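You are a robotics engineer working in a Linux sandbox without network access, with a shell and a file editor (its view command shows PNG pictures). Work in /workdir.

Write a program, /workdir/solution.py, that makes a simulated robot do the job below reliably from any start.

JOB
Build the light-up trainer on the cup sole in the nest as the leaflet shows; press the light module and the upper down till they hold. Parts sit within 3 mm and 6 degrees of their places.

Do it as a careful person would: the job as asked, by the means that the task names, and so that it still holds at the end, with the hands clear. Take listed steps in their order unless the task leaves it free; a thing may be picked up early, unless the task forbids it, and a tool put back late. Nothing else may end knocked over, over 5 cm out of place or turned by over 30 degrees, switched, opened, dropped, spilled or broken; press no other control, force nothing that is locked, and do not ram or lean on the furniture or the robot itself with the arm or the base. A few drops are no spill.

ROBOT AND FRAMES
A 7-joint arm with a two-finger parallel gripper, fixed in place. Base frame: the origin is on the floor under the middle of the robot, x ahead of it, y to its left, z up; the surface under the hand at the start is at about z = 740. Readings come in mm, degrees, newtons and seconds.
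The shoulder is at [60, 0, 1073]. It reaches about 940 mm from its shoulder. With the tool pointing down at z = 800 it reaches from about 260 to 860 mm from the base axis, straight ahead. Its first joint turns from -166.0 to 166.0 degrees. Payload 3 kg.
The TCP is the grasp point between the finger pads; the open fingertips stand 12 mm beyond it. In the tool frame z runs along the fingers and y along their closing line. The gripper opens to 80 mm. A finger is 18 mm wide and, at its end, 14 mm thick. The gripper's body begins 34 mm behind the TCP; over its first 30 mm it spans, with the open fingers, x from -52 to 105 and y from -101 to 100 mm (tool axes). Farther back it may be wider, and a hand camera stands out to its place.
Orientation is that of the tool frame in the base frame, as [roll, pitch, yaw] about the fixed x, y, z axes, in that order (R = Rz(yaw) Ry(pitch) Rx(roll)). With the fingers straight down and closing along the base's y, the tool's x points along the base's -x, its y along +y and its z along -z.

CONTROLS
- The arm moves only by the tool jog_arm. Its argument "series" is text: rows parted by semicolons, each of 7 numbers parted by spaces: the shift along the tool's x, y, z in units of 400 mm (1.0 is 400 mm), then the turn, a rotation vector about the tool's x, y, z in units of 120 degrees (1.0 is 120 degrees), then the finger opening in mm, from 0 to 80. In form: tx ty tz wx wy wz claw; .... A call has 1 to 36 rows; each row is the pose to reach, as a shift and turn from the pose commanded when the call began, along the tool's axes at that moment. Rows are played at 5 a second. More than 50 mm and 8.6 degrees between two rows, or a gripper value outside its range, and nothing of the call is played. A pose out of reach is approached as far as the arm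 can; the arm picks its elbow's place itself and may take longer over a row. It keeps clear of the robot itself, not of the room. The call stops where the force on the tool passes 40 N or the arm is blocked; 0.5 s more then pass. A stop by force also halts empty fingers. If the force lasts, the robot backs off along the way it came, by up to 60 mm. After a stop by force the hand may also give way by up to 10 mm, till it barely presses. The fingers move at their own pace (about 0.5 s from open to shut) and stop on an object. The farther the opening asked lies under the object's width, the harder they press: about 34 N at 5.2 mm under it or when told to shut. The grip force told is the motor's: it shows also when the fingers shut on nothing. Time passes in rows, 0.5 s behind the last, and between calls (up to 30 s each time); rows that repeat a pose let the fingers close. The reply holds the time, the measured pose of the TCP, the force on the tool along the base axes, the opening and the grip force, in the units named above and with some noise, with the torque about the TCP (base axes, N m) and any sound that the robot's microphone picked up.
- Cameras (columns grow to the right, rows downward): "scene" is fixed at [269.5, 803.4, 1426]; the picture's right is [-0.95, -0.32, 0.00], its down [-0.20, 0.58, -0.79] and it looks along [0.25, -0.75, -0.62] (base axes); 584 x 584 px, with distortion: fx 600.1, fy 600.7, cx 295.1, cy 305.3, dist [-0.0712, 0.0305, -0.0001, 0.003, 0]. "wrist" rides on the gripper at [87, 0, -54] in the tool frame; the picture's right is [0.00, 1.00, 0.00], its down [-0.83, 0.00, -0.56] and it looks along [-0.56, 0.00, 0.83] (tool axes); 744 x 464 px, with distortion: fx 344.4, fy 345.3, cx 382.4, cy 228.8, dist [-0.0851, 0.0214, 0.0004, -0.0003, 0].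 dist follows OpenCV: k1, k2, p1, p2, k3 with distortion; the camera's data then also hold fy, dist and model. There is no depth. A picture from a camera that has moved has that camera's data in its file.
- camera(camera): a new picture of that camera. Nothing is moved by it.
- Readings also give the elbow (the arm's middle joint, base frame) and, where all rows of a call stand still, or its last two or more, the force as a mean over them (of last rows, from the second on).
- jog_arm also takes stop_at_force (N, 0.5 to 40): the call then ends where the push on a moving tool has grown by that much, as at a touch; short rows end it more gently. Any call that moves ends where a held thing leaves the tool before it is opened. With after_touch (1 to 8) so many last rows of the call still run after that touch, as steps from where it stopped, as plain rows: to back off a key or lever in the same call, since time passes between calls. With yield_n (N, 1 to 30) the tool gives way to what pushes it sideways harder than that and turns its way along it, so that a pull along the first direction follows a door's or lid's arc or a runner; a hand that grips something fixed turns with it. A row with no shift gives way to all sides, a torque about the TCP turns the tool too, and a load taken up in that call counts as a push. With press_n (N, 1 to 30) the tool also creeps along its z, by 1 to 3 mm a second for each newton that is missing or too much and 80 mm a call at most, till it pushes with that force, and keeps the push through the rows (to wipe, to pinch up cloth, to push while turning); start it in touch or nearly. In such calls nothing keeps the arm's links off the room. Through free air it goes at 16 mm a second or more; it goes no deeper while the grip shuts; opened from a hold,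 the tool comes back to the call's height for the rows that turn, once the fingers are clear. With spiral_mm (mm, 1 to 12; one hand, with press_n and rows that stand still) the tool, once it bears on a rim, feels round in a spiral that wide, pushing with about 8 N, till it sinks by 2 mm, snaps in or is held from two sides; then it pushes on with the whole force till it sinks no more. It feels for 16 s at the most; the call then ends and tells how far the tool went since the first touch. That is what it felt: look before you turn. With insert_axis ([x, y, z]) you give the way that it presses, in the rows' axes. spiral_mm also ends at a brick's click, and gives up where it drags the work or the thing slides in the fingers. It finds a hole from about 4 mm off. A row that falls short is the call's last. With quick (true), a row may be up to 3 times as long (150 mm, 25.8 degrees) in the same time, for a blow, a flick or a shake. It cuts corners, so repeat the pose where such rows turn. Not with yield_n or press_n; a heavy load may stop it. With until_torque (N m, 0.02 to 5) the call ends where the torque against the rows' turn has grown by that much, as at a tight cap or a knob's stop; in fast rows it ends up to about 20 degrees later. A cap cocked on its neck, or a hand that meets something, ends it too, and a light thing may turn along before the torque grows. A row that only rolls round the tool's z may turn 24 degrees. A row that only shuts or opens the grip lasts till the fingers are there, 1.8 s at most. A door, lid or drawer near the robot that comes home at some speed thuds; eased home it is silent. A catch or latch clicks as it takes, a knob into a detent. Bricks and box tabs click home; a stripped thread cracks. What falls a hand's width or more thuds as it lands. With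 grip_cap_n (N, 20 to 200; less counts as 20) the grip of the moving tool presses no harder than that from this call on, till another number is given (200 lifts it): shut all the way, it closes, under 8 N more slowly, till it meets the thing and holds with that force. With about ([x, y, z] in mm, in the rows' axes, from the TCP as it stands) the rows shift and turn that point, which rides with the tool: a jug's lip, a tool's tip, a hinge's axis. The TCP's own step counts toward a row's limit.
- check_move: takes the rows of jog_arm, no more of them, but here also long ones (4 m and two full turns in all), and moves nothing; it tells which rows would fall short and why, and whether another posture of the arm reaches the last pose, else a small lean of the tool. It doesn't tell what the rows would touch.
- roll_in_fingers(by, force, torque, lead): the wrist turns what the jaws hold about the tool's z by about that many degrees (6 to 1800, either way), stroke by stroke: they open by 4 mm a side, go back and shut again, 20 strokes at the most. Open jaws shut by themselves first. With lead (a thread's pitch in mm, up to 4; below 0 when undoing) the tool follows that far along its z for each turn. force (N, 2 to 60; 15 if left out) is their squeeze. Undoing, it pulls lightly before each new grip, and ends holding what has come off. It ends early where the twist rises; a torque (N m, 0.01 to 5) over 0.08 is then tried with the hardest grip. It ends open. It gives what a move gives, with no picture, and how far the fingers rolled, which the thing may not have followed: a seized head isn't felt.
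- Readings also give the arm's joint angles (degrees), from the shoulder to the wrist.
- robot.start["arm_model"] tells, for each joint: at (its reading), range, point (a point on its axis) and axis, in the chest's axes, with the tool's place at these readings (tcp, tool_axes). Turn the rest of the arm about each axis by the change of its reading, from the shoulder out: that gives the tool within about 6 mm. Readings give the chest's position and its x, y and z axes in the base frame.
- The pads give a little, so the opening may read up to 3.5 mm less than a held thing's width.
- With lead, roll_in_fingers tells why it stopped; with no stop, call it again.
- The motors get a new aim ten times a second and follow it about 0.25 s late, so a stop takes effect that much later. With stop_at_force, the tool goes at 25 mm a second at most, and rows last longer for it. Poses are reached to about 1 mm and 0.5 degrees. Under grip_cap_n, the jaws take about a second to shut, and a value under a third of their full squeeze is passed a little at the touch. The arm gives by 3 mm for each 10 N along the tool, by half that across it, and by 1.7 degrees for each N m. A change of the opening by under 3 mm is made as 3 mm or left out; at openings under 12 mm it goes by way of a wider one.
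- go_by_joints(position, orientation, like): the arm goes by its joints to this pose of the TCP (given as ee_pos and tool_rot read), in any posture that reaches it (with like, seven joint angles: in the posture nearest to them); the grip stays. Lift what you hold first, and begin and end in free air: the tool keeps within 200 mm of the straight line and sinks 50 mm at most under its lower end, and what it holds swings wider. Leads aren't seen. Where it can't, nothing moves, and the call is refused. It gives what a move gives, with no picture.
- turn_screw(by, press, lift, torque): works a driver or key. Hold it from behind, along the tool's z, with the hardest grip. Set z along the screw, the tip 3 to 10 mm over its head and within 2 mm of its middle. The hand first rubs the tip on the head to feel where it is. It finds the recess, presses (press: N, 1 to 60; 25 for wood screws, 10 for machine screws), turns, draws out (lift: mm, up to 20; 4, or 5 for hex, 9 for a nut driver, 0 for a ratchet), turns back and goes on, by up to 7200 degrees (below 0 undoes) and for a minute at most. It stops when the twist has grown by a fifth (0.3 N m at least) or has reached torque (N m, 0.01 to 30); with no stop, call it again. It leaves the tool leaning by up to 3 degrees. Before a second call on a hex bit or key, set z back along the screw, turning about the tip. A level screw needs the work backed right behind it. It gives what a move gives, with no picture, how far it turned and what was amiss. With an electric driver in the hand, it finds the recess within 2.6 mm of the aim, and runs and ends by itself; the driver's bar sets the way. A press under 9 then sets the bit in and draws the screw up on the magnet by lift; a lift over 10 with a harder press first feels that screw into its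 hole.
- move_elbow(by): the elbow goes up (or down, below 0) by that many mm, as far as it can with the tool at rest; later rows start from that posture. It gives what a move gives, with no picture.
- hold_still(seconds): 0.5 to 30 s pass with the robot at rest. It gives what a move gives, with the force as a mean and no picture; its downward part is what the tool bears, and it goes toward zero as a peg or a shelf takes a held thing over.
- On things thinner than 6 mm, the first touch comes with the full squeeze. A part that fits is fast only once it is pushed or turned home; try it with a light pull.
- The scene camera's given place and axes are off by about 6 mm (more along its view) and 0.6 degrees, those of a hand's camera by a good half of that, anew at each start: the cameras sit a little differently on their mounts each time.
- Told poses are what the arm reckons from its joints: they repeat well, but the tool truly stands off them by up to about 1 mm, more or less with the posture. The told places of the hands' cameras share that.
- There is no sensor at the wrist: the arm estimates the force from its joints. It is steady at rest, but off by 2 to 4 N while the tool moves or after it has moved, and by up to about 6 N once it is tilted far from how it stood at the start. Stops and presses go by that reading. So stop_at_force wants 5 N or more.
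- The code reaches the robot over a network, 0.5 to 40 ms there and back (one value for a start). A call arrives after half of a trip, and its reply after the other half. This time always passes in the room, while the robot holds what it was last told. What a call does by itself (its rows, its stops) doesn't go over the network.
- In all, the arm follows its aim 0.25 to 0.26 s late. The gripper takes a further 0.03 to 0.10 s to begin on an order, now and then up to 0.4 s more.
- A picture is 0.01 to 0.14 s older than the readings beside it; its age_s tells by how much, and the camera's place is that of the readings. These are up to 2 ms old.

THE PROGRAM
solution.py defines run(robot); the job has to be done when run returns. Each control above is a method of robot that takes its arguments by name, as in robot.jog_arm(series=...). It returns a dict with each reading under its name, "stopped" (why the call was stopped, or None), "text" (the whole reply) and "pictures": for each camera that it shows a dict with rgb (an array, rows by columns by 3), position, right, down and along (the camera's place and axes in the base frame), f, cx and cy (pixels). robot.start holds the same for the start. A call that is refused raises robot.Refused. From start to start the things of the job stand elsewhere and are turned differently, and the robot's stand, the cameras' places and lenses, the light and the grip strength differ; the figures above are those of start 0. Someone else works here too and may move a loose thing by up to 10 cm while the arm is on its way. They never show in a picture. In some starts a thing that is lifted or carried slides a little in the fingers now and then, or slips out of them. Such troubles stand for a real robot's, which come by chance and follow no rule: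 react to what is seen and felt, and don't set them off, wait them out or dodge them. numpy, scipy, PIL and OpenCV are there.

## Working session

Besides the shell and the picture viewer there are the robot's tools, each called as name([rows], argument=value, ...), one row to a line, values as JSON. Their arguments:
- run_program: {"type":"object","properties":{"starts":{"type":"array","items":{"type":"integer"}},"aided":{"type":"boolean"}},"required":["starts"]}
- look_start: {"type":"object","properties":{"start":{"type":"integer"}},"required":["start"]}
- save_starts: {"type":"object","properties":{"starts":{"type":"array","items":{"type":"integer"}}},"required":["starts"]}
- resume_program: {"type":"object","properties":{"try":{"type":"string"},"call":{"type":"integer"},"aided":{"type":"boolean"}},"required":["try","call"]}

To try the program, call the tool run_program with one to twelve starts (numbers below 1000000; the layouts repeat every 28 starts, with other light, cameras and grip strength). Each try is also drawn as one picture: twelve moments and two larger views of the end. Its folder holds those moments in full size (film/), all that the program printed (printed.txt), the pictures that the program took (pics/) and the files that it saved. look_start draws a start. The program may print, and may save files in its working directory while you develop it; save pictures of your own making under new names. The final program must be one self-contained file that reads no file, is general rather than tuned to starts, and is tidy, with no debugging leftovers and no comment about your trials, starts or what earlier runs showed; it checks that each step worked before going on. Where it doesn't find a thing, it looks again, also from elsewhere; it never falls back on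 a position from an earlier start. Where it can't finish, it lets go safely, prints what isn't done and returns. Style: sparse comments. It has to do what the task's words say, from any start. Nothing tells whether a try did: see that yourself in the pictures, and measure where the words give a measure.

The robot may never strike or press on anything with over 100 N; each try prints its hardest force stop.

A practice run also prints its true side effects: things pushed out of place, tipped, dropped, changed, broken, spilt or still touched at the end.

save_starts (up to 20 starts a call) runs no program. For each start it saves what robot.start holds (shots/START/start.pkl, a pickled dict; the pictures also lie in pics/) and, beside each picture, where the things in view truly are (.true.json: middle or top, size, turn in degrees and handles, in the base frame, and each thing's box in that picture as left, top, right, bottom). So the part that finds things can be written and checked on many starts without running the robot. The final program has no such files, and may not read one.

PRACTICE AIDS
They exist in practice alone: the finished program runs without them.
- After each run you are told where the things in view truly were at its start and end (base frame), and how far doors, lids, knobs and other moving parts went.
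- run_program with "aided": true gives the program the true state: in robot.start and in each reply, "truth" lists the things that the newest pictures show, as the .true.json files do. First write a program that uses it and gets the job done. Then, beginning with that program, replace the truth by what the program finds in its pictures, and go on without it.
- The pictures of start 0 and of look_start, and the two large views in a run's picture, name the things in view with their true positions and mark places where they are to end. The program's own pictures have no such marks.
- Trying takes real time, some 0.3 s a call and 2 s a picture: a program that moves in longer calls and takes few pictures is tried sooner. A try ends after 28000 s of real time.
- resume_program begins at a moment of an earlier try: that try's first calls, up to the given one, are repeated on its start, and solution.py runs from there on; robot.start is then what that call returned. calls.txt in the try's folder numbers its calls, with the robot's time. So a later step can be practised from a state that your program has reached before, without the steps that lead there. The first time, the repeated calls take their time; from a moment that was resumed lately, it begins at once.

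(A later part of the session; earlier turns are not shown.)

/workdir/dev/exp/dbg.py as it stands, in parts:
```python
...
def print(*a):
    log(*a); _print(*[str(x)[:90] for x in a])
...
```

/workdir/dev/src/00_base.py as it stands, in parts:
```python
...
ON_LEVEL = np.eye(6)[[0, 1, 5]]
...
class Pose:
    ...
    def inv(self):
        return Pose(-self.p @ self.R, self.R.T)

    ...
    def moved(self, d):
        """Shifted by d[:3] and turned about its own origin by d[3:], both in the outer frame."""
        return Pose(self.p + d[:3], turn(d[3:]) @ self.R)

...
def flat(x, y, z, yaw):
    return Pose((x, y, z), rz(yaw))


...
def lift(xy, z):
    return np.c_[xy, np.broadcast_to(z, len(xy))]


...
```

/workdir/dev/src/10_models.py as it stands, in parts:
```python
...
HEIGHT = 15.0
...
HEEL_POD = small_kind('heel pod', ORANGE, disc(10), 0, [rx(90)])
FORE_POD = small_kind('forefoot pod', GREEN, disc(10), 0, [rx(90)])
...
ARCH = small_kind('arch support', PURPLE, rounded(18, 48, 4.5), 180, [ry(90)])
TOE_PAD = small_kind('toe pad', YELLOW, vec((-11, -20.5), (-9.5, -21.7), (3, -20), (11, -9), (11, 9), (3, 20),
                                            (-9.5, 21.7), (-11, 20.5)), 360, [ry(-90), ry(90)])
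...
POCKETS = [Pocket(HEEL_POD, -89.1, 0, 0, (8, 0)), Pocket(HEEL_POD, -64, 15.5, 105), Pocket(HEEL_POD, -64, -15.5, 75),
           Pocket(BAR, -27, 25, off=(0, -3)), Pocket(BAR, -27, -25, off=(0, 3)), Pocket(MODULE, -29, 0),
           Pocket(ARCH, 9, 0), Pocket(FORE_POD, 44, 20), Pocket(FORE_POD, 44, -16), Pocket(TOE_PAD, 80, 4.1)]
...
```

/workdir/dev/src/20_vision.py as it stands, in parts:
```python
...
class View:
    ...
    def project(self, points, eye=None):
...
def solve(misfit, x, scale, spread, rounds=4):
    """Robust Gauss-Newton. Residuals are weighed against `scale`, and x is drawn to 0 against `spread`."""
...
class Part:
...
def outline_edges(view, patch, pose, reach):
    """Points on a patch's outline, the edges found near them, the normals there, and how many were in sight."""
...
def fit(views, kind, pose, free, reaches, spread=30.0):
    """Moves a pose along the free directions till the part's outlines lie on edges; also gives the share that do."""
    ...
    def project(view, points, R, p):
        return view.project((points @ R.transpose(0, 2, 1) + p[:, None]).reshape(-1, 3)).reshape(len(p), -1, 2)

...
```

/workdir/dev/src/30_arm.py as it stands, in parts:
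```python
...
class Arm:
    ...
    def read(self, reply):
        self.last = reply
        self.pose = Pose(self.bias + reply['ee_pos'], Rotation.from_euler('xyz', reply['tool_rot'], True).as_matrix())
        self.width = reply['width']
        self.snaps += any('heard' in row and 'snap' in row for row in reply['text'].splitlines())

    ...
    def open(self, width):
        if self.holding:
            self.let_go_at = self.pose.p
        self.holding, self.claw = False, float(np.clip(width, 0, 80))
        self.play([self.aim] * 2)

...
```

run_program(starts=[720,721,722,723,724,725,726,727,728,729,730,731])

```text
start 720: the program ran to its end; ended at 760 s after 513 calls; force stops 0; side effects: none; picture: runs/067_start720/film.png
truly, at the start (base frame, mm): heel pod middle [269.0, 399.0, 747.0], turned -4.0 degrees; heel pod middle [688.0, 471.0, 747.0], turned -84.0 degrees; heel pod middle [345.0, 293.0, 747.0], turned -5.0 degrees; forefoot pod middle [576.0, 304.0, 747.0], turned -137.0 degrees; forefoot pod middle [399.0, 310.0, 747.0], turned 149.0 degrees; light bar middle [776.0, 494.0, 747.0], turned 171.0 degrees; light bar middle [620.0, 507.0, 747.0], turned -170.0 degrees; arch support middle [698.0, 184.0, 747.0], turned -78.0 degrees; toe pad middle [513.0, 620.0, 748.0], turned -167.0 degrees; midsole middle [46.0, 612.0, 744.0], turned 62.0 degrees; light module middle [616.0, 423.0, 747.0], turned -170.0 degrees; lasted upper middle [229.0, 827.0, 774.0], turned -61.0 degrees
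truly, at the end (base frame, mm): lasted upper middle [434.0, 501.0, 836.0], turned -45.0 degrees; cup sole middle [434.0, 501.0, 766.0], turned -45.0 degrees; leaflet middle [657.0, 727.0, 873.0], turned -45.0 degrees
The trainer is built.

start 721: the program ran to its end; ended at 713 s after 484 calls; force stops 0; side effects: none; picture: runs/067_start721/film.png
truly, at the start (base frame, mm): heel pod middle [414.0, 308.0, 747.0], turned 34.0 degrees; heel pod middle [616.0, 382.0, 747.0], turned 66.0 degrees; heel pod middle [526.0, 527.0, 747.0], turned 13.0 degrees; forefoot pod middle [651.0, 503.0, 747.0], turned 9.0 degrees; forefoot pod middle [447.0, 611.0, 747.0], turned -87.0 degrees; light bar middle [504.0, 578.0, 747.0], turned 146.0 degrees; light bar middle [634.0, 274.0, 747.0], turned -169.0 degrees; arch support middle [690.0, 423.0, 747.0], turned 77.0 degrees; toe pad middle [576.0, 449.0, 748.0], turned 15.0 degrees; midsole middle [161.0, 662.0, 744.0], turned -42.0 degrees; light module middle [582.0, 297.0, 747.0], turned 179.0 degrees; lasted upper middle [281.0, 825.0, 774.0], turned 149.0 degrees; side ring middle [784.0, 63.0, 750.0], turned -47.0 degrees
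truly, at the end (base frame, mm): lasted upper middle [399.0, 536.0, 836.0], turned -45.0 degrees; cup sole middle [399.0, 536.0, 766.0], turned -45.0 degrees; leaflet middle [621.0, 763.0, 873.0], turned -45.0 degrees
The trainer is built.

start 722: the program ran to its end; ended at 732 s after 497 calls; force stops 0; side effects: none; picture: runs/067_start722/film.png
truly, at the start (base frame, mm): heel pod middle [664.0, -316.0, 747.0], turned -116.0 degrees; heel pod middle [558.0, -117.0, 747.0], turned 145.0 degrees; heel pod middle [701.0, -264.0, 747.0], turned 89.0 degrees; forefoot pod middle [436.0, -162.0, 747.0], turned 157.0 degrees; forefoot pod middle [738.0, -23.0, 747.0], turned -81.0 degrees; light bar middle [473.0, 157.0, 747.0], turned -73.0 degrees; light bar middle [830.0, -331.0, 747.0], turned 66.0 degrees; arch support middle [474.0, -262.0, 747.0], turned 68.0 degrees; toe pad middle [561.0, -221.0, 748.0], turned 12.0 degrees; midsole middle [380.0, 314.0, 744.0], turned -90.0 degrees; light module middle [484.0, -379.0, 747.0], turned 24.0 degrees; lasted upper middle [688.0, 448.0, 774.0], turned -66.0 degrees; cup sole middle [611.0, 47.0, 766.0], turned -90.0 degrees
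truly, at the end (base frame, mm): lasted upper middle [611.0, 47.0, 836.0], turned -90.0 degrees; cup sole middle [611.0, 47.0, 766.0], turned -90.0 degrees; leaflet middle [920.0, -12.0, 873.0], turned -93.0 degrees
The trainer is built.

start 723: the program ran to its end; ended at 773 s after 530 calls; force stops 0; side effects: none; picture: runs/067_start723/film.png
truly, at the start (base frame, mm): heel pod middle [543.0, 577.0, 747.0], turned -15.0 degrees; heel pod middle [647.0, 330.0, 747.0], turned 73.0 degrees; heel pod middle [399.0, 384.0, 747.0], turned -145.0 degrees; forefoot pod middle [411.0, 268.0, 747.0], turned -129.0 degrees; forefoot pod middle [262.0, 408.0, 747.0], turned -21.0 degrees; light bar middle [615.0, 410.0, 747.0], turned 168.0 degrees; light bar middle [688.0, 428.0, 747.0], turned -122.0 degrees; arch support middle [598.0, 550.0, 747.0], turned 23.0 degrees; toe pad middle [450.0, 353.0, 748.0], turned -17.0 degrees; midsole middle [120.0, 514.0, 744.0], turned 67.0 degrees; light module middle [730.0, 350.0, 747.0], turned 166.0 degrees; lasted upper middle [349.0, 738.0, 773.0], turned 133.0 degrees
truly, at the end (base frame, mm): lasted upper middle [434.0, 501.0, 836.0], turned -45.0 degrees; cup sole middle [435.0, 500.0, 766.0], turned -45.0 degrees; leaflet middle [657.0, 727.0, 873.0], turned -45.0 degrees
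Trouble: the light bar is not where it was seen
Trouble: the part left the fingers
The trainer is built.

start 724: the program ran to its end; ended at 847 s after 563 calls; force stops 0; side effects: none; picture: runs/067_start724/film.png
truly, at the start (base frame, mm): heel pod middle [489.0, 362.0, 747.0], turned -176.0 degrees; heel pod middle [605.0, 607.0, 747.0], turned 46.0 degrees; heel pod middle [672.0, 486.0, 747.0], turned 171.0 degrees; forefoot pod middle [365.0, 343.0, 747.0], turned -76.0 degrees; forefoot pod middle [716.0, 97.0, 747.0], turned -18.0 degrees; light bar middle [658.0, 242.0, 747.0], turned 143.0 degrees; light bar middle [593.0, 258.0, 747.0], turned 41.0 degrees; arch support middle [719.0, 344.0, 747.0], turned -53.0 degrees; toe pad middle [808.0, 396.0, 748.0], turned -167.0 degrees; midsole middle [121.0, 608.0, 744.0], turned -122.0 degrees; light module middle [466.0, 281.0, 747.0], turned 154.0 degrees; lasted upper middle [446.0, 764.0, 774.0], turned 134.0 degrees
truly, at the end (base frame, mm): lasted upper middle [504.0, 501.0, 836.0], turned -45.0 degrees; cup sole middle [505.0, 501.0, 766.0], turned -45.0 degrees; leaflet middle [727.0, 727.0, 873.0], turned -45.0 degrees
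Trouble: the part left the fingers
The trainer is built.

start 725: the program ran to its end; ended at 774 s after 510 calls; force stops 0; side effects: none; picture: runs/067_start725/film.png
truly, at the start (base frame, mm): heel pod middle [849.0, 91.0, 747.0], turned 77.0 degrees; heel pod middle [807.0, 30.0, 747.0], turned 67.0 degrees; heel pod middle [842.0, -183.0, 747.0], turned -173.0 degrees; forefoot pod middle [547.0, 66.0, 747.0], turned -131.0 degrees; forefoot pod middle [662.0, -101.0, 747.0], turned -106.0 degrees; light bar middle [802.0, 197.0, 747.0], turned -162.0 degrees; light bar middle [603.0, -125.0, 747.0], turned 161.0 degrees; arch support middle [540.0, -223.0, 747.0], turned -148.0 degrees; toe pad middle [777.0, -63.0, 748.0], turned 84.0 degrees; midsole middle [465.0, 381.0, 744.0], turned -48.0 degrees; light module middle [559.0, -77.0, 747.0], turned -127.0 degrees; lasted upper middle [747.0, 396.0, 774.0], turned -60.0 degrees; cup sole middle [661.0, 97.0, 766.0], turned -90.0 degrees
truly, at the end (base frame, mm): lasted upper middle [661.0, 97.0, 836.0], turned -90.0 degrees; cup sole middle [661.0, 96.0, 766.0], turned -90.0 degrees; leaflet middle [979.0, 100.0, 873.0], turned -90.0 degrees
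The trainer is built.

start 726: the program ran to its end; ended at 891 s after 601 calls; force stops 0; side effects: none; picture: runs/067_start726/film.png
truly, at the start (base frame, mm): heel pod middle [699.0, 371.0, 747.0], turned 147.0 degrees; heel pod middle [350.0, 315.0, 747.0], turned 52.0 degrees; heel pod middle [715.0, 257.0, 747.0], turned -117.0 degrees; forefoot pod middle [609.0, 289.0, 747.0], turned -124.0 degrees; forefoot pod middle [651.0, 262.0, 747.0], turned 133.0 degrees; light bar middle [775.0, 393.0, 747.0], turned -51.0 degrees; light bar middle [548.0, 562.0, 747.0], turned -78.0 degrees; arch support middle [664.0, 470.0, 747.0], turned -91.0 degrees; toe pad middle [820.0, 255.0, 748.0], turned -136.0 degrees; midsole middle [252.0, 565.0, 744.0], turned -173.0 degrees; light module middle [540.0, 229.0, 747.0], turned -30.0 degrees; lasted upper middle [396.0, 693.0, 774.0], turned -48.0 degrees
truly, at the end (base frame, mm): lasted upper middle [504.0, 430.0, 836.0], turned -45.0 degrees; cup sole middle [505.0, 429.0, 766.0], turned -45.0 degrees; leaflet middle [739.0, 644.0, 873.0], turned -46.0 degrees
Trouble: the part left the fingers
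The trainer is built.

start 727: the program ran to its end; ended at 836 s after 560 calls; force stops 0; side effects: none; picture: runs/067_start727/film.png
truly, at the start (base frame, mm): heel pod middle [675.0, 503.0, 747.0], turned 100.0 degrees; heel pod middle [574.0, 378.0, 747.0], turned -180.0 degrees; heel pod middle [652.0, 161.0, 747.0], turned -139.0 degrees; forefoot pod middle [281.0, 498.0, 747.0], turned -29.0 degrees; forefoot pod middle [336.0, 437.0, 747.0], turned -134.0 degrees; light bar middle [554.0, 694.0, 747.0], turned 103.0 degrees; light bar middle [626.0, 340.0, 747.0], turned -127.0 degrees; arch support middle [723.0, 462.0, 747.0], turned -84.0 degrees; toe pad middle [409.0, 475.0, 748.0], turned 14.0 degrees; midsole middle [170.0, 573.0, 744.0], turned -144.0 degrees; light module middle [441.0, 247.0, 747.0], turned -63.0 degrees; lasted upper middle [342.0, 798.0, 774.0], turned -35.0 degrees
truly, at the end (base frame, mm): lasted upper middle [470.0, 535.0, 836.0], turned -45.0 degrees; cup sole middle [470.0, 535.0, 766.0], turned -45.0 degrees; leaflet middle [692.0, 763.0, 873.0], turned -45.0 degrees
The trainer is built.

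start 728: the program ran to its end; ended at 776 s after 529 calls; force stops 0; side effects: none; picture: runs/067_start728/film.png
truly, at the start (base frame, mm): heel pod middle [715.0, -16.0, 747.0], turned -103.0 degrees; heel pod middle [791.0, -176.0, 747.0], turned 96.0 degrees; heel pod middle [521.0, -209.0, 747.0], turned 138.0 degrees; forefoot pod middle [468.0, -222.0, 747.0], turned -56.0 degrees; forefoot pod middle [645.0, -246.0, 747.0], turned -31.0 degrees; light bar middle [589.0, -125.0, 747.0], turned 85.0 degrees; light bar middle [489.0, -314.0, 747.0], turned -155.0 degrees; arch support middle [769.0, -222.0, 747.0], turned -67.0 degrees; toe pad middle [741.0, 45.0, 748.0], turned 159.0 degrees; midsole middle [471.0, 299.0, 744.0], turned 91.0 degrees; light module middle [481.0, 123.0, 747.0], turned 67.0 degrees; lasted upper middle [675.0, 348.0, 774.0], turned 114.0 degrees; cup sole middle [611.0, 47.0, 766.0], turned -90.0 degrees
truly, at the end (base frame, mm): lasted upper middle [611.0, 47.0, 836.0], turned -90.0 degrees; cup sole middle [611.0, 47.0, 766.0], turned -90.0 degrees; leaflet middle [932.0, 23.0, 873.0], turned -90.0 degrees
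Trouble: the part left the fingers
Trouble: the part left the fingers
The trainer is built.

start 729: the program ran to its end; ended at 851 s after 584 calls; force stops 0; side effects: none; picture: runs/067_start729/film.png
truly, at the start (base frame, mm): heel pod middle [584.0, 587.0, 747.0], turned -174.0 degrees; heel pod middle [597.0, 372.0, 747.0], turned 144.0 degrees; heel pod middle [431.0, 391.0, 747.0], turned -7.0 degrees; forefoot pod middle [477.0, 623.0, 747.0], turned -59.0 degrees; forefoot pod middle [640.0, 293.0, 747.0], turned 76.0 degrees; light bar middle [409.0, 345.0, 747.0], turned 162.0 degrees; light bar middle [597.0, 158.0, 747.0], turned -170.0 degrees; arch support middle [652.0, 508.0, 747.0], turned -173.0 degrees; toe pad middle [746.0, 433.0, 748.0], turned 11.0 degrees; midsole middle [235.0, 435.0, 744.0], turned 156.0 degrees; light module middle [516.0, 289.0, 747.0], turned -69.0 degrees; lasted upper middle [299.0, 783.0, 774.0], turned 159.0 degrees
truly, at the end (base frame, mm): lasted upper middle [469.0, 465.0, 836.0], turned -45.0 degrees; cup sole middle [469.0, 465.0, 766.0], turned -45.0 degrees; leaflet middle [692.0, 692.0, 873.0], turned -45.0 degrees
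Trouble: the part left the fingers
Trouble: the fingers met something beside the heel pod
Trouble: the part left the fingers
The trainer is built.

start 730: the program ran to its end; ended at 876 s after 591 calls; force stops 0; side effects: none; picture: runs/067_start730/film.png
truly, at the start (base frame, mm): heel pod middle [438.0, 263.0, 747.0], turned 116.0 degrees; heel pod middle [771.0, 217.0, 747.0], turned -154.0 degrees; heel pod middle [718.0, 314.0, 747.0], turned 145.0 degrees; forefoot pod middle [700.0, 360.0, 747.0], turned 128.0 degrees; forefoot pod middle [663.0, 150.0, 747.0], turned -36.0 degrees; light bar middle [506.0, 165.0, 747.0], turned -37.0 degrees; light bar middle [604.0, 148.0, 747.0], turned 104.0 degrees; arch support middle [812.0, 348.0, 747.0], turned 97.0 degrees; toe pad middle [820.0, 84.0, 748.0], turned -103.0 degrees; midsole middle [396.0, 741.0, 744.0], turned -120.0 degrees; light module middle [649.0, 277.0, 747.0], turned -166.0 degrees; lasted upper middle [620.0, 528.0, 774.0], turned 116.0 degrees; cup sole middle [540.0, 394.0, 766.0], turned -45.0 degrees
truly, at the end (base frame, mm): lasted upper middle [540.0, 395.0, 836.0], turned -45.0 degrees; cup sole middle [541.0, 394.0, 766.0], turned -45.0 degrees; leaflet middle [763.0, 621.0, 873.0], turned -45.0 degrees
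Trouble: the heel pod is not where it was seen
Trouble: something lies in the way of the light bar
The trainer is built.

start 731: the program ran to its end; ended at 778 s after 533 calls; force stops 0; side effects: none; picture: runs/067_start731/film.png
truly, at the start (base frame, mm): heel pod middle [826.0, -256.0, 747.0], turned -33.0 degrees; heel pod middle [452.0, 39.0, 747.0], turned -115.0 degrees; heel pod middle [765.0, -264.0, 747.0], turned 73.0 degrees; forefoot pod middle [475.0, 134.0, 747.0], turned 78.0 degrees; forefoot pod middle [746.0, 48.0, 747.0], turned 25.0 degrees; light bar middle [417.0, -355.0, 747.0], turned -146.0 degrees; light bar middle [739.0, -210.0, 747.0], turned 105.0 degrees; arch support middle [526.0, -229.0, 747.0], turned 73.0 degrees; toe pad middle [677.0, -219.0, 748.0], turned -67.0 degrees; midsole middle [533.0, 383.0, 744.0], turned 18.0 degrees; light module middle [693.0, -157.0, 747.0], turned 69.0 degrees; lasted upper middle [828.0, 422.0, 774.0], turned 149.0 degrees; cup sole middle [611.0, 47.0, 766.0], turned -90.0 degrees; leaflet middle [921.0, 59.0, 873.0], turned -89.0 degrees
truly, at the end (base frame, mm): lasted upper middle [611.0, 47.0, 836.0], turned -90.0 degrees; cup sole middle [611.0, 47.0, 766.0], turned -90.0 degrees; leaflet middle [921.0, 59.0, 873.0], turned -89.0 degrees
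Trouble: the part left the fingers
The trainer is built.
```

```bash
cd /workdir && python dev/verify.py 067 | tail -12 | cut -c1-160; md5sum solution.py; for d in runs/067_*; do echo $d $(grep -c . $d/printed.txt) $(grep -ci snap $d/calls.txt); done | head -3
```

```text
720 score 8.9 off [0.2 0.3 0.2 0.  0.1 0.3 0.2 0.4 0.5 0.6] yaw [-0.8 -0.2  0.1  0.2 -3.2] midsole 1.00
721 score 8.9 off [0.2 0.1 0.2 0.4 0.1 0.3 0.6 0.3 0.2 0.5] yaw [-0.1  0.8  0.6  0.5  1.1] midsole 1.00
722 score 8.6 off [0.4 0.1 0.1 0.6 0.1 0.3 0.5 0.4 0.4 0.4] yaw [ 0.4 -0.1  0.1  0.   1.6] midsole 1.00
723 score 8.0 off [0.1 0.2 0.3 0.2 0.1 0.4 0.4 0.7 0.7 1. ] yaw [-0.8  1.2  0.3  0.1  1.3] midsole 0.99
724 score 6.7 off [0.1 0.1 0.2 3.7 0.2 5.  0.3 0.3 0.1 0.4] yaw [-0.2 -0.6 -4.4  0.5 -0.3] midsole 1.00
725 score 9.0 off [0.1 0.1 0.1 0.5 0.2 0.1 0.6 0.8 0.4 0.4] yaw [-0.8 -0.4 -0.2 -0.2 -4. ] midsole 1.00
726 score 8.7 off [0.4 0.1 0.2 0.2 0.1 0.4 1.3 0.3 0.7 0.5] yaw [ 0.3  0.4 -1.3 -0.6 -1. ] midsole 0.99
727 score 8.8 off [0.3 0.3 0.3 2.8 0.3 0.1 0.4 0.5 0.2 0.7] yaw [-2.5  0.2 -1.1 -0.3 -2. ] midsole 0.95
728 score 9.0 off [0.3 0.3 0.3 0.4 0.1 0.1 0.2 0.6 0.1 0.6] yaw [-1.2 -0.1 -0.3  0.2 -4.7] midsole 0.99
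729 score 7.6 off [0.  0.1 0.1 1.2 0.2 0.2 0.4 0.8 0.1 0.2] yaw [-5.9  1.  -0.6  0.3  1.7] midsole 0.96
730 score 7.3 off [0.2 0.1 0.4 7.6 0.8 0.1 0.6 0.6 0.  0.5] yaw [-0.6  0.1 -0.2 -0.   0.3] midsole 0.99
731 score 7.4 off [0.5 0.1 0.6 0.2 1.8 0.3 0.4 0.9 0.5 0.7] yaw [-2.1  0.6 -0.1 -0.2  1.2] midsole 1.00
3d3fe1fc16ffafa4fd53014cb98a0ae2  solution.py
runs/067_start720 1 0
runs/067_start721 1 0
runs/067_start722 1 0
```

View /workdir/dev/a.png

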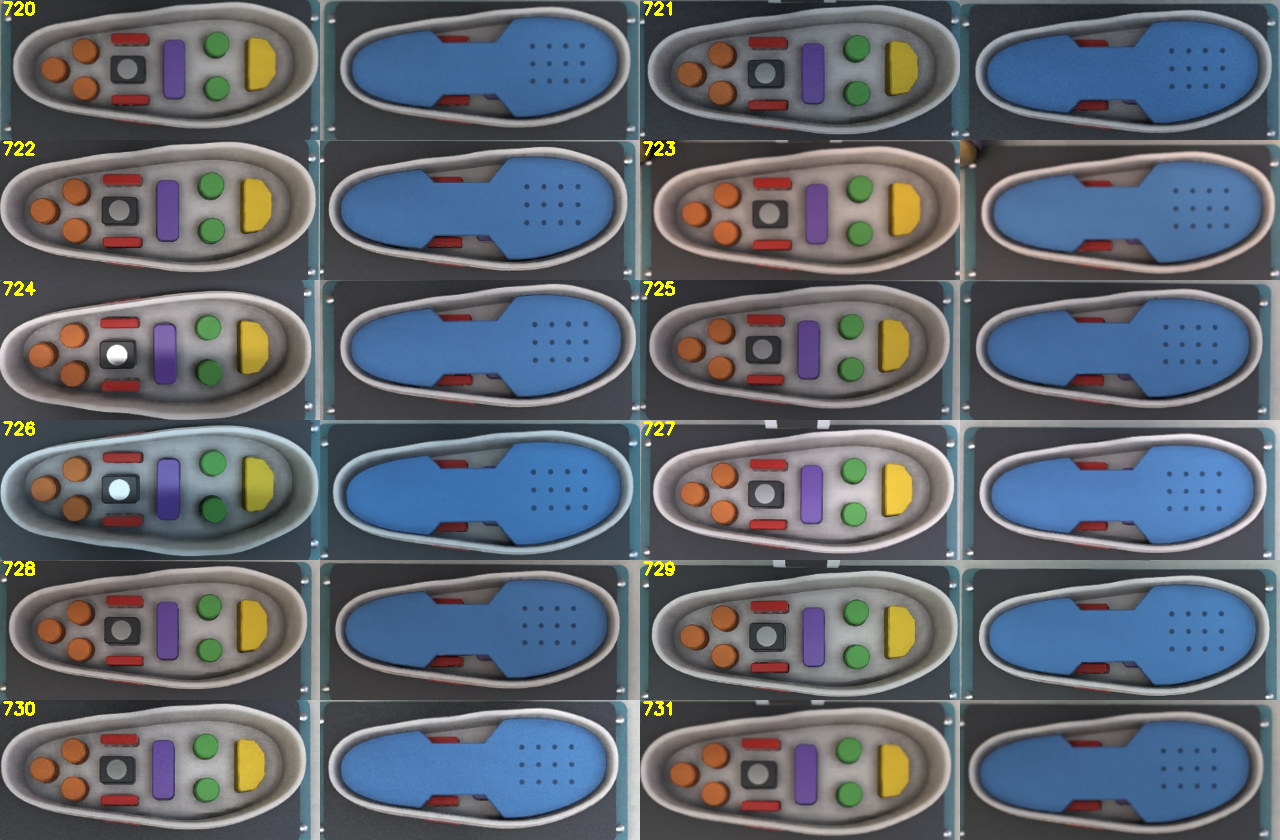

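```bash
cd /workdir && cat dev/verify.py
```

```text
"""verify.py RUN : for each start the picture with all ten small parts, with each part's measured offset, and the midsole"""
exec(open('/workdir/dev/load.py').read())
import os,re
def soleof(s):
    for k in range(s%28,1000,28):
        if os.path.exists(f'/workdir/shots/{k}'):
            for t in truth(k):
                if t['name']=='cup sole': return flat(*t['centre'][:2],761.6,t['yaw'])
    for d in sorted(glob.glob('/workdir/runs/*_start*')):
        if int(d.split('start')[1])%28==s%28 and os.path.exists(d+'/log.txt'):
            l=[l for l in open(d+'/log.txt') if 'calibrated' in l]
            if l:
                x=list(map(float,re.findall(r'-?\d+\.\d+',l[0]))); return flat(*x[6:9],x[11])
def view(f):
    p=json.load(open(f)); p['rgb']=cv2.imread(f[:-5]+'.png')[...,::-1].copy(); return View({'pictures':{'wrist':p},'width':0})
rows=[]
for d in [d for a in sys.argv[1:] for d in sorted(glob.glob('/workdir/runs/%s*'%a))]:
    s=int(d.split('start')[1]); S=soleof(s); best=(-1,); bm=(-1,)
    for f in sorted(glob.glob(d+'/pics/*_wrist.json'))[-45:]:
        p=json.load(open(f))
        if np.linalg.norm(vec(*p['position'])-S.p)>260: continue
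        v=view(f)
        sc=sum(np.prod(filled(v,q.kind,S@q.seat)) for q in POCKETS)
        if sc>best[0]: best=(sc,v,f)
        sc=np.prod(filled(v,MIDSOLE,S@MIDSOLE_SEAT))
        if sc>bm[0]: bm=(sc,v,f)
    v=best[1]
    P=[fit([v],q.kind,S@q.seat,ON_LEVEL[:3 if q.kind.period else 2],(9,6,4,2))[0] for q in POCKETS]
    A=np.array([S.inv(p.p)[:2] for p in P]); B=np.array([q.seat.p[:2] for q in POCKETS])
    M,_=cv2.estimateAffinePartial2D(np.float32(B),np.float32(A),method=cv2.LMEDS); res=A-(B@M[:,:2].T+M[:,2])
    print(s,'score %.1f'%best[0],'off',np.linalg.norm(res,axis=1).round(1),'yaw',np.round([wrap((S.inv@p).yaw,180) for p,q in zip(P,POCKETS) if q.kind.period],1),'midsole %.2f'%bm[0])
    ims=[]
    for w,z in((v,8.4),(bm[1],16.4)):
        x,y=np.meshgrid(np.arange(-128,128,0.8),np.arange(56,-56,-0.8))
        uv=np.float32(w.project(S(np.c_[x.ravel(),y.ravel(),np.full(x.size,z)]))).reshape(*x.shape,2)
        ims.append(cv2.remap(w.pic['rgb'],uv,None,cv2.INTER_LINEAR))
    im=np.hstack(ims); cv2.putText(im,str(s),(2,14),0,0.55,(255,255,0),2); rows.append(im)
if len(rows)%2: rows.append(rows[0]*0)
cv2.imwrite('/workdir/dev/a.png',np.vstack([np.hstack(rows[i:i+2]) for i in range(0,len(rows),2)])[...,::-1])
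```

run_program(starts=[736,737,738,739,740,741,742,743,744,745,746,747])

```text
start 736: the program ran to its end; ended at 957 s after 605 calls; force stops 0; side effects: none; picture: runs/068_start736/film.png
truly, at the start (base frame, mm): heel pod middle [704.0, -218.0, 747.0], turned -78.0 degrees; heel pod middle [736.0, -116.0, 747.0], turned -48.0 degrees; heel pod middle [830.0, -250.0, 747.0], turned -150.0 degrees; forefoot pod middle [467.0, 4.0, 747.0], turned -2.0 degrees; forefoot pod middle [548.0, -21.0, 747.0], turned 159.0 degrees; light bar middle [500.0, -189.0, 747.0], turned 157.0 degrees; light bar middle [811.0, 187.0, 747.0], turned 172.0 degrees; arch support middle [616.0, 43.0, 747.0], turned 81.0 degrees; toe pad middle [857.0, 162.0, 748.0], turned 169.0 degrees; midsole middle [497.0, 298.0, 744.0], turned -25.0 degrees; light module middle [669.0, -82.0, 747.0], turned 53.0 degrees; lasted upper middle [815.0, 393.0, 774.0], turned 72.0 degrees
truly, at the end (base frame, mm): lasted upper middle [711.0, 97.0, 836.0], turned -90.0 degrees; cup sole middle [711.0, 97.0, 766.0], turned -90.0 degrees; leaflet middle [1020.0, 132.0, 873.0], turned -92.0 degrees
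Trouble: the heel pod is not where it was seen
Trouble: the part left the fingers
Trouble: the light bar could not be taken where it lay
Trouble: the arch support could not be taken where it lay
The trainer is built.

start 737: the program ran to its end; ended at 752 s after 518 calls; force stops 0; side effects: none; picture: runs/068_start737/film.png
truly, at the start (base frame, mm): heel pod middle [619.0, 45.0, 747.0], turned -65.0 degrees; heel pod middle [627.0, -72.0, 747.0], turned -149.0 degrees; heel pod middle [608.0, -344.0, 747.0], turned -4.0 degrees; forefoot pod middle [539.0, -275.0, 747.0], turned 35.0 degrees; forefoot pod middle [859.0, -116.0, 747.0], turned 109.0 degrees; light bar middle [810.0, -181.0, 747.0], turned -8.0 degrees; light bar middle [573.0, -190.0, 747.0], turned -11.0 degrees; arch support middle [703.0, -265.0, 747.0], turned 164.0 degrees; toe pad middle [767.0, -240.0, 748.0], turned 131.0 degrees; midsole middle [552.0, 220.0, 744.0], turned -7.0 degrees; light module middle [770.0, -314.0, 747.0], turned 56.0 degrees; lasted upper middle [790.0, 247.0, 774.0], turned -97.0 degrees
truly, at the end (base frame, mm): lasted upper middle [711.0, -2.0, 836.0], turned -90.0 degrees; cup sole middle [711.0, -3.0, 766.0], turned -90.0 degrees; leaflet middle [1018.0, 55.0, 873.0], turned -87.0 degrees
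The trainer is built.

start 738: the program ran to its end; ended at 722 s after 506 calls; force stops 0; side effects: none; picture: runs/068_start738/film.png
truly, at the start (base frame, mm): heel pod middle [699.0, -81.0, 747.0], turned -63.0 degrees; heel pod middle [436.0, 140.0, 747.0], turned -46.0 degrees; heel pod middle [626.0, -226.0, 747.0], turned -38.0 degrees; forefoot pod middle [502.0, 67.0, 747.0], turned -161.0 degrees; forefoot pod middle [443.0, -99.0, 747.0], turned 96.0 degrees; light bar middle [706.0, -137.0, 747.0], turned 32.0 degrees; light bar middle [559.0, -81.0, 747.0], turned -73.0 degrees; arch support middle [703.0, -21.0, 747.0], turned -77.0 degrees; toe pad middle [642.0, -137.0, 748.0], turned -169.0 degrees; midsole middle [454.0, 307.0, 744.0], turned -4.0 degrees; light module middle [515.0, -265.0, 747.0], turned -163.0 degrees; lasted upper middle [716.0, 415.0, 774.0], turned -95.0 degrees; cup sole middle [611.0, 97.0, 766.0], turned -90.0 degrees
truly, at the end (base frame, mm): lasted upper middle [611.0, 97.0, 836.0], turned -90.0 degrees; cup sole middle [611.0, 96.0, 766.0], turned -90.0 degrees; leaflet middle [917.0, 58.0, 873.0], turned -86.0 degrees
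Trouble: the forefoot pod is not where it was seen
The trainer is built.

start 739: the program ran to its end; ended at 733 s after 502 calls; force stops 0; side effects: none; picture: runs/068_start739/film.png
truly, at the start (base frame, mm): heel pod middle [720.0, 134.0, 747.0], turned 16.0 degrees; heel pod middle [494.0, 317.0, 747.0], turned -148.0 degrees; heel pod middle [618.0, 500.0, 747.0], turned -136.0 degrees; forefoot pod middle [681.0, 219.0, 747.0], turned -99.0 degrees; forefoot pod middle [556.0, 43.0, 747.0], turned -151.0 degrees; light bar middle [508.0, 206.0, 747.0], turned 135.0 degrees; light bar middle [429.0, 386.0, 747.0], turned 146.0 degrees; arch support middle [709.0, 431.0, 747.0], turned -14.0 degrees; toe pad middle [710.0, 352.0, 748.0], turned 40.0 degrees; midsole middle [198.0, 476.0, 744.0], turned 82.0 degrees; light module middle [643.0, 277.0, 747.0], turned 8.0 degrees; lasted upper middle [413.0, 684.0, 774.0], turned 120.0 degrees; cup sole middle [505.0, 429.0, 766.0], turned -45.0 degrees
truly, at the end (base frame, mm): lasted upper middle [505.0, 429.0, 836.0], turned -45.0 degrees; cup sole middle [505.0, 429.0, 766.0], turned -45.0 degrees; leaflet middle [727.0, 657.0, 873.0], turned -45.0 degrees
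Trouble: the forefoot pod is not where it was seen
The trainer is built.

start 740: the program ran to its end; ended at 794 s after 540 calls; force stops 0; side effects: none; picture: runs/068_start740/film.png
truly, at the start (base frame, mm): heel pod middle [724.0, 400.0, 747.0], turned -161.0 degrees; heel pod middle [542.0, 322.0, 747.0], turned 105.0 degrees; heel pod middle [844.0, 252.0, 747.0], turned -118.0 degrees; forefoot pod middle [577.0, 564.0, 747.0], turned 104.0 degrees; forefoot pod middle [586.0, 95.0, 747.0], turned -163.0 degrees; light bar middle [686.0, 276.0, 747.0], turned -78.0 degrees; light bar middle [781.0, 354.0, 747.0], turned 25.0 degrees; arch support middle [899.0, 276.0, 747.0], turned -83.0 degrees; toe pad middle [657.0, 490.0, 748.0], turned -42.0 degrees; midsole middle [288.0, 610.0, 744.0], turned 152.0 degrees; light module middle [583.0, 238.0, 747.0], turned -110.0 degrees; lasted upper middle [391.0, 809.0, 774.0], turned 37.0 degrees
truly, at the end (base frame, mm): lasted upper middle [540.0, 466.0, 836.0], turned -45.0 degrees; cup sole middle [540.0, 465.0, 766.0], turned -45.0 degrees; leaflet middle [757.0, 652.0, 873.0], turned -46.0 degrees
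The trainer is built.

start 741: the program ran to its end; ended at 862 s after 574 calls; force stops 0; side effects: none; picture: runs/068_start741/film.png
truly, at the start (base frame, mm): heel pod middle [635.0, 557.0, 747.0], turned -25.0 degrees; heel pod middle [375.0, 383.0, 747.0], turned -47.0 degrees; heel pod middle [734.0, 472.0, 747.0], turned 85.0 degrees; forefoot pod middle [359.0, 444.0, 747.0], turned -53.0 degrees; forefoot pod middle [553.0, 139.0, 747.0], turned -98.0 degrees; light bar middle [544.0, 528.0, 747.0], turned 152.0 degrees; light bar middle [648.0, 439.0, 747.0], turned 77.0 degrees; arch support middle [725.0, 328.0, 747.0], turned 45.0 degrees; toe pad middle [497.0, 566.0, 748.0], turned 164.0 degrees; midsole middle [94.0, 751.0, 744.0], turned -47.0 degrees; light module middle [622.0, 360.0, 747.0], turned 66.0 degrees; lasted upper middle [273.0, 803.0, 774.0], turned -30.0 degrees; side ring middle [784.0, 63.0, 750.0], turned -47.0 degrees
truly, at the end (base frame, mm): lasted upper middle [399.0, 536.0, 836.0], turned -45.0 degrees; cup sole middle [399.0, 536.0, 766.0], turned -45.0 degrees; leaflet middle [621.0, 760.0, 873.0], turned -45.0 degrees
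Trouble: something lies in the way of the light bar
The trainer is built.

start 742: the program ran to its end; ended at 859 s after 571 calls; force stops 0; side effects: none; picture: runs/068_start742/film.png
truly, at the start (base frame, mm): heel pod middle [691.0, 559.0, 747.0], turned -30.0 degrees; heel pod middle [575.0, 235.0, 747.0], turned -90.0 degrees; heel pod middle [475.0, 628.0, 747.0], turned 138.0 degrees; forefoot pod middle [140.0, 652.0, 747.0], turned -81.0 degrees; forefoot pod middle [615.0, 409.0, 747.0], turned -18.0 degrees; light bar middle [464.0, 676.0, 747.0], turned -31.0 degrees; light bar middle [625.0, 357.0, 747.0], turned -77.0 degrees; arch support middle [449.0, 355.0, 747.0], turned 37.0 degrees; toe pad middle [586.0, 560.0, 748.0], turned 97.0 degrees; midsole middle [-5.0, 684.0, 744.0], turned 12.0 degrees; light module middle [299.0, 381.0, 747.0], turned 115.0 degrees; lasted upper middle [165.0, 875.0, 774.0], turned 144.0 degrees; side ring middle [714.0, 133.0, 750.0], turned -47.0 degrees
truly, at the end (base frame, mm): lasted upper middle [328.0, 607.0, 836.0], turned -45.0 degrees; cup sole middle [329.0, 606.0, 766.0], turned -45.0 degrees; leaflet middle [493.0, 840.0, 873.0], turned -49.0 degrees
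Trouble: the part left the fingers
The trainer is built.

start 743: the program ran to its end; ended at 815 s after 541 calls; force stops 0; side effects: none; picture: runs/068_start743/film.png
truly, at the start (base frame, mm): heel pod middle [332.0, 533.0, 747.0], turned -163.0 degrees; heel pod middle [885.0, 294.0, 747.0], turned -24.0 degrees; heel pod middle [766.0, 385.0, 747.0], turned 166.0 degrees; forefoot pod middle [297.0, 440.0, 747.0], turned -38.0 degrees; forefoot pod middle [519.0, 544.0, 747.0], turned -74.0 degrees; light bar middle [643.0, 232.0, 747.0], turned 39.0 degrees; light bar middle [597.0, 271.0, 747.0], turned 69.0 degrees; arch support middle [818.0, 315.0, 747.0], turned -174.0 degrees; toe pad middle [737.0, 267.0, 748.0], turned 36.0 degrees; midsole middle [147.0, 486.0, 744.0], turned 98.0 degrees; light module middle [643.0, 41.0, 747.0], turned 25.0 degrees; lasted upper middle [321.0, 787.0, 774.0], turned 49.0 degrees
truly, at the end (base frame, mm): lasted upper middle [505.0, 430.0, 836.0], turned -45.0 degrees; cup sole middle [505.0, 430.0, 766.0], turned -45.0 degrees; leaflet middle [712.0, 662.0, 873.0], turned -42.0 degrees
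Trouble: the heel pod is not where it was seen
The trainer is built.

start 744: the program ran to its end; ended at 732 s after 501 calls; force stops 0; side effects: none; picture: runs/068_start744/film.png
truly, at the start (base frame, mm): heel pod middle [612.0, 440.0, 747.0], turned 96.0 degrees; heel pod middle [625.0, 238.0, 747.0], turned 139.0 degrees; heel pod middle [595.0, 362.0, 747.0], turned 112.0 degrees; forefoot pod middle [623.0, 542.0, 747.0], turned -116.0 degrees; forefoot pod middle [546.0, 145.0, 747.0], turned -65.0 degrees; light bar middle [464.0, 625.0, 747.0], turned -42.0 degrees; light bar middle [416.0, 392.0, 747.0], turned -2.0 degrees; arch support middle [644.0, 305.0, 747.0], turned -55.0 degrees; toe pad middle [746.0, 96.0, 748.0], turned -40.0 degrees; midsole middle [203.0, 524.0, 744.0], turned -31.0 degrees; light module middle [705.0, 384.0, 747.0], turned -22.0 degrees; lasted upper middle [347.0, 837.0, 774.0], turned -167.0 degrees
truly, at the end (base frame, mm): lasted upper middle [469.0, 466.0, 836.0], turned -45.0 degrees; cup sole middle [469.0, 465.0, 766.0], turned -45.0 degrees; leaflet middle [706.0, 663.0, 873.0], turned -44.0 degrees
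The trainer is built.

start 745: the program ran to its end; ended at 961 s after 634 calls; force stops 1, the hardest at 40 N; side effects: none; picture: runs/068_start745/film.png
truly, at the start (base frame, mm): heel pod middle [495.0, 660.0, 747.0], turned 136.0 degrees; heel pod middle [319.0, 543.0, 747.0], turned 121.0 degrees; heel pod middle [554.0, 465.0, 747.0], turned -132.0 degrees; forefoot pod middle [462.0, 724.0, 747.0], turned -173.0 degrees; forefoot pod middle [600.0, 262.0, 747.0], turned 84.0 degrees; light bar middle [207.0, 536.0, 747.0], turned -91.0 degrees; light bar middle [566.0, 565.0, 747.0], turned -179.0 degrees; arch support middle [732.0, 320.0, 747.0], turned 110.0 degrees; toe pad middle [425.0, 406.0, 748.0], turned 148.0 degrees; midsole middle [62.0, 679.0, 744.0], turned -82.0 degrees; light module middle [501.0, 277.0, 747.0], turned -86.0 degrees; lasted upper middle [306.0, 794.0, 774.0], turned 6.0 degrees
truly, at the end (base frame, mm): lasted upper middle [398.0, 607.0, 836.0], turned -45.0 degrees; cup sole middle [399.0, 607.0, 766.0], turned -45.0 degrees; leaflet middle [623.0, 828.0, 873.0], turned -44.0 degrees
Trouble: the part left the fingers
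Trouble: the fingers missed the light bar
Trouble: the forefoot pod is not where it was seen
Trouble: the part left the fingers
The trainer is built.

start 746: the program ran to its end; ended at 786 s after 525 calls; force stops 0; side effects: none; picture: runs/068_start746/film.png
truly, at the start (base frame, mm): heel pod middle [791.0, -394.0, 747.0], turned -51.0 degrees; heel pod middle [743.0, -14.0, 747.0], turned -66.0 degrees; heel pod middle [729.0, -95.0, 747.0], turned -48.0 degrees; forefoot pod middle [677.0, -285.0, 747.0], turned 65.0 degrees; forefoot pod middle [536.0, -234.0, 747.0], turned -7.0 degrees; light bar middle [644.0, -192.0, 747.0], turned 162.0 degrees; light bar middle [768.0, -295.0, 747.0], turned -69.0 degrees; arch support middle [548.0, -468.0, 747.0], turned 66.0 degrees; toe pad middle [656.0, -392.0, 748.0], turned 5.0 degrees; midsole middle [510.0, 276.0, 744.0], turned 42.0 degrees; light module middle [347.0, -158.0, 747.0], turned 40.0 degrees; lasted upper middle [739.0, 372.0, 774.0], turned -125.0 degrees; cup sole middle [611.0, -3.0, 766.0], turned -90.0 degrees
truly, at the end (base frame, mm): lasted upper middle [611.0, -3.0, 836.0], turned -90.0 degrees; cup sole middle [611.0, -3.0, 766.0], turned -90.0 degrees; leaflet middle [927.0, -16.0, 873.0], turned -89.0 degrees
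Trouble: the heel pod is not where it was seen
The trainer is built.

start 747: the program ran to its end; ended at 870 s after 569 calls; force stops 0; side effects: none; picture: runs/068_start747/film.png
truly, at the start (base frame, mm): heel pod middle [505.0, -28.0, 747.0], turned -51.0 degrees; heel pod middle [681.0, -244.0, 747.0], turned 143.0 degrees; heel pod middle [344.0, -97.0, 747.0], turned 57.0 degrees; forefoot pod middle [629.0, -71.0, 747.0], turned -92.0 degrees; forefoot pod middle [709.0, -1.0, 747.0], turned -35.0 degrees; light bar middle [583.0, -200.0, 747.0], turned -150.0 degrees; light bar middle [543.0, -115.0, 747.0], turned -150.0 degrees; arch support middle [708.0, 100.0, 747.0], turned 10.0 degrees; toe pad middle [758.0, -205.0, 748.0], turned 33.0 degrees; midsole middle [444.0, 324.0, 744.0], turned -20.0 degrees; light module middle [817.0, -168.0, 747.0], turned 10.0 degrees; lasted upper middle [787.0, 445.0, 774.0], turned 84.0 degrees; cup sole middle [611.0, 97.0, 766.0], turned -90.0 degrees
truly, at the end (base frame, mm): lasted upper middle [611.0, 97.0, 836.0], turned -90.0 degrees; cup sole middle [611.0, 97.0, 766.0], turned -90.0 degrees; leaflet middle [919.0, 96.0, 873.0], turned -93.0 degrees
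Trouble: the part left the fingers
The trainer is built.
```

```bash
cd /workdir && python - <<'EOF'
s=open('dev/verify.py').read()
s=s.replace("    print(s,'score","""    S0=S; a=np.degrees(np.arctan2(M[1,0],M[0,0])); S1=S@flat(*M[:,2],0,a)
    R=[q for q in POCKETS if q.kind in (HEEL_POD,FORE_POD,ARCH,TOE_PAD)]
    def misfit(x):
        T=S1.moved(np.r_[x[:3],0,0,x[3]]); return np.concatenate([np.sum((v.project((T@q.seat)(p))-uv)*n,1) for q,(p,uv,n,_) in zip(R,E)])
    x=np.zeros(4)
    for reach in (4,3,2):
        E=[outline_edges(v,q.kind.patches[0],S1.moved(np.r_[x[:3],0,0,x[3]])@q.seat,reach) for q in R]; x=solve(misfit,x,0.6,10)
    S=S1.moved(np.r_[x[:3],0,0,x[3]])
    P=[fit([v],q.kind,S@q.seat,ON_LEVEL[:3 if q.kind.period else 2],(5,3,2))[0] for q in POCKETS]
    res=np.array([S.inv(p.p)[:2] for p in P])-B
    v=copy(v); v.pic=dict(v.pic); im=v.pic['rgb'].copy()
    for q in POCKETS:
        uv=v.project((S@q.seat)(lift(q.kind.outline,HEIGHT))); cv2.polylines(im,[np.int32(uv*16)],True,(0,255,255),1,cv2.LINE_AA,4)
    v.pic['rgb']=im
    print(s,'score""")
open('dev/verify2.py','w').write(s)
EOF
python dev/verify2.py 067 068 | cut -c1-140
```

```text
720 score 8.9 off [0.2 0.5 0.1 0.2 0.2 0.4 0.3 0.2 0.4 0.8] yaw [-1.  -0.3 -0.1  0.1 -3.7] midsole 1.00
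721 score 8.9 off [0.5 0.2 0.1 0.3 0.1 0.6 0.3 0.1 0.1 1. ] yaw [-0.3  0.6  0.3  0.1 -0.6] midsole 1.00
722 score 8.6 off [0.2 0.2 0.1 0.6 0.1 0.3 0.2 0.5 0.4 0.3] yaw [ 0.1 -0.1 -0.3 -0.1 -1.2] midsole 1.00
723 score 8.0 off [0.4 0.5 0.3 0.5 0.2 0.5 0.3 0.5 0.5 1.1] yaw [ 0.6  1.2  0.3  0.1 -1.3] midsole 0.99
724 score 6.7 off [0.2 0.1 0.4 0.4 0.2 0.4 0.1 0.2 0.3 0.3] yaw [-0.6 -1.4 -0.2 -0.3  2.4] midsole 1.00
725 score 9.0 off [0.3 0.1 0.  0.6 0.3 0.4 0.4 0.6 0.6 0.8] yaw [-0.3  0.1  0.4  0.3 -1.2] midsole 1.00
726 score 8.7 off [0.6 0.1 0.3 0.1 0.2 0.1 0.3 0.4 1.1 0.3] yaw [ 0.2  0.7  0.2 -0.4  3.7] midsole 0.99
727 score 8.8 off [1.  0.8 0.6 0.8 0.4 0.3 0.3 0.4 0.1 0.6] yaw [ 0.3  0.9 -0.4  0.3  0.1] midsole 0.95
728 score 9.0 off [0.8 0.1 0.1 0.6 0.2 0.3 0.2 0.6 0.  0.8] yaw [-1.2  0.  -0.5  0.2 -0.9] midsole 0.99
729 score 7.6 off [0.1 0.2 0.1 0.2 0.3 0.3 0.3 0.4 0.4 0.3] yaw [ 1.3  1.1 -0.6  0.4 -2.9] midsole 0.96
730 score 7.3 off [0.2 0.1 0.2 0.5 0.3 0.4 0.1 0.9 0.7 0.4] yaw [ 0.4  0.4  0.1  0.3 -2. ] midsole 0.99
731 score 7.4 off [0.1 0.4 0.3 0.3 0.2 0.5 0.2 0.7 0.7 0.7] yaw [-0.2  1.   0.1  0.1 -1.3] midsole 1.00
736 score 6.3 off [0.2 0.2 0.5 0.3 0.2 0.4 0.3 0.5 0.2 0.3] yaw [-1.5  0.5  0.1  0.1 -1.5] midsole 0.98
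737 score 8.7 off [0.5 0.2 0.9 0.2 0.2 0.3 0.3 0.3 0.3 0.2] yaw [ 0.5  0.5 -0.1 -0.2  3.3] midsole 1.00
738 score 6.7 off [0.4 0.1 0.2 0.3 0.2 0.1 0.2 0.7 0.2 0.8] yaw [ 0.6  0.5  0.2  0.2 -1.9] midsole 0.92
739 score 8.4 off [0.1 0.1 0.6 0.2 0.3 0.5 0.2 0.1 0.1 0. ] yaw [-0.3  0.1 -0.6  0.1  0. ] midsole 0.99
740 score 9.1 off [0.  0.1 0.6 0.6 0.5 0.9 0.2 0.2 0.7 0.3] yaw [ 0.  -0.3  0.2 -0.9  2.4] midsole 1.00
741 score 8.1 off [1.  0.4 0.6 0.2 0.5 0.6 0.1 0.2 0.3 0.6] yaw [ 0.1  0.   0.1  0.3 -3.8] midsole 0.90
742 score 8.6 off [0.6 0.5 0.1 0.6 0.3 0.6 0.3 0.3 0.5 0.7] yaw [-0.   1.   0.3  0.3 -0.3] midsole 0.95
743 score 9.4 off [0.2 0.1 0.1 0.2 0.3 0.6 0.2 0.7 0.2 0.5] yaw [-0.6  0.3  0.   0.1 -1.3] midsole 1.00
744 score 9.4 off [0.2 0.2 0.2 0.2 0.2 0.3 0.1 0.4 0.5 0.9] yaw [1.8 0.7 0.1 0.1 0.4] midsole 1.00
745 score 8.9 off [0.2 0.  0.3 0.1 0.3 0.3 0.2 0.3 0.2 0.6] yaw [ 1.9 -0.4 -0.2  0.3 -1.9] midsole 1.00
746 score 8.1 off [0.2 0.4 0.3 0.4 0.1 0.5 0.1 0.4 0.2 0.4] yaw [-0.6  0.5  0.3  0.2 -1.4] midsole 0.98
747 score 9.6 off [0.2 0.2 0.3 0.5 0.4 0.4 0.1 0.3 0.2 0.2] yaw [ 0.4  0.2 -0.1  0.4 -1.5] midsole 1.00
```

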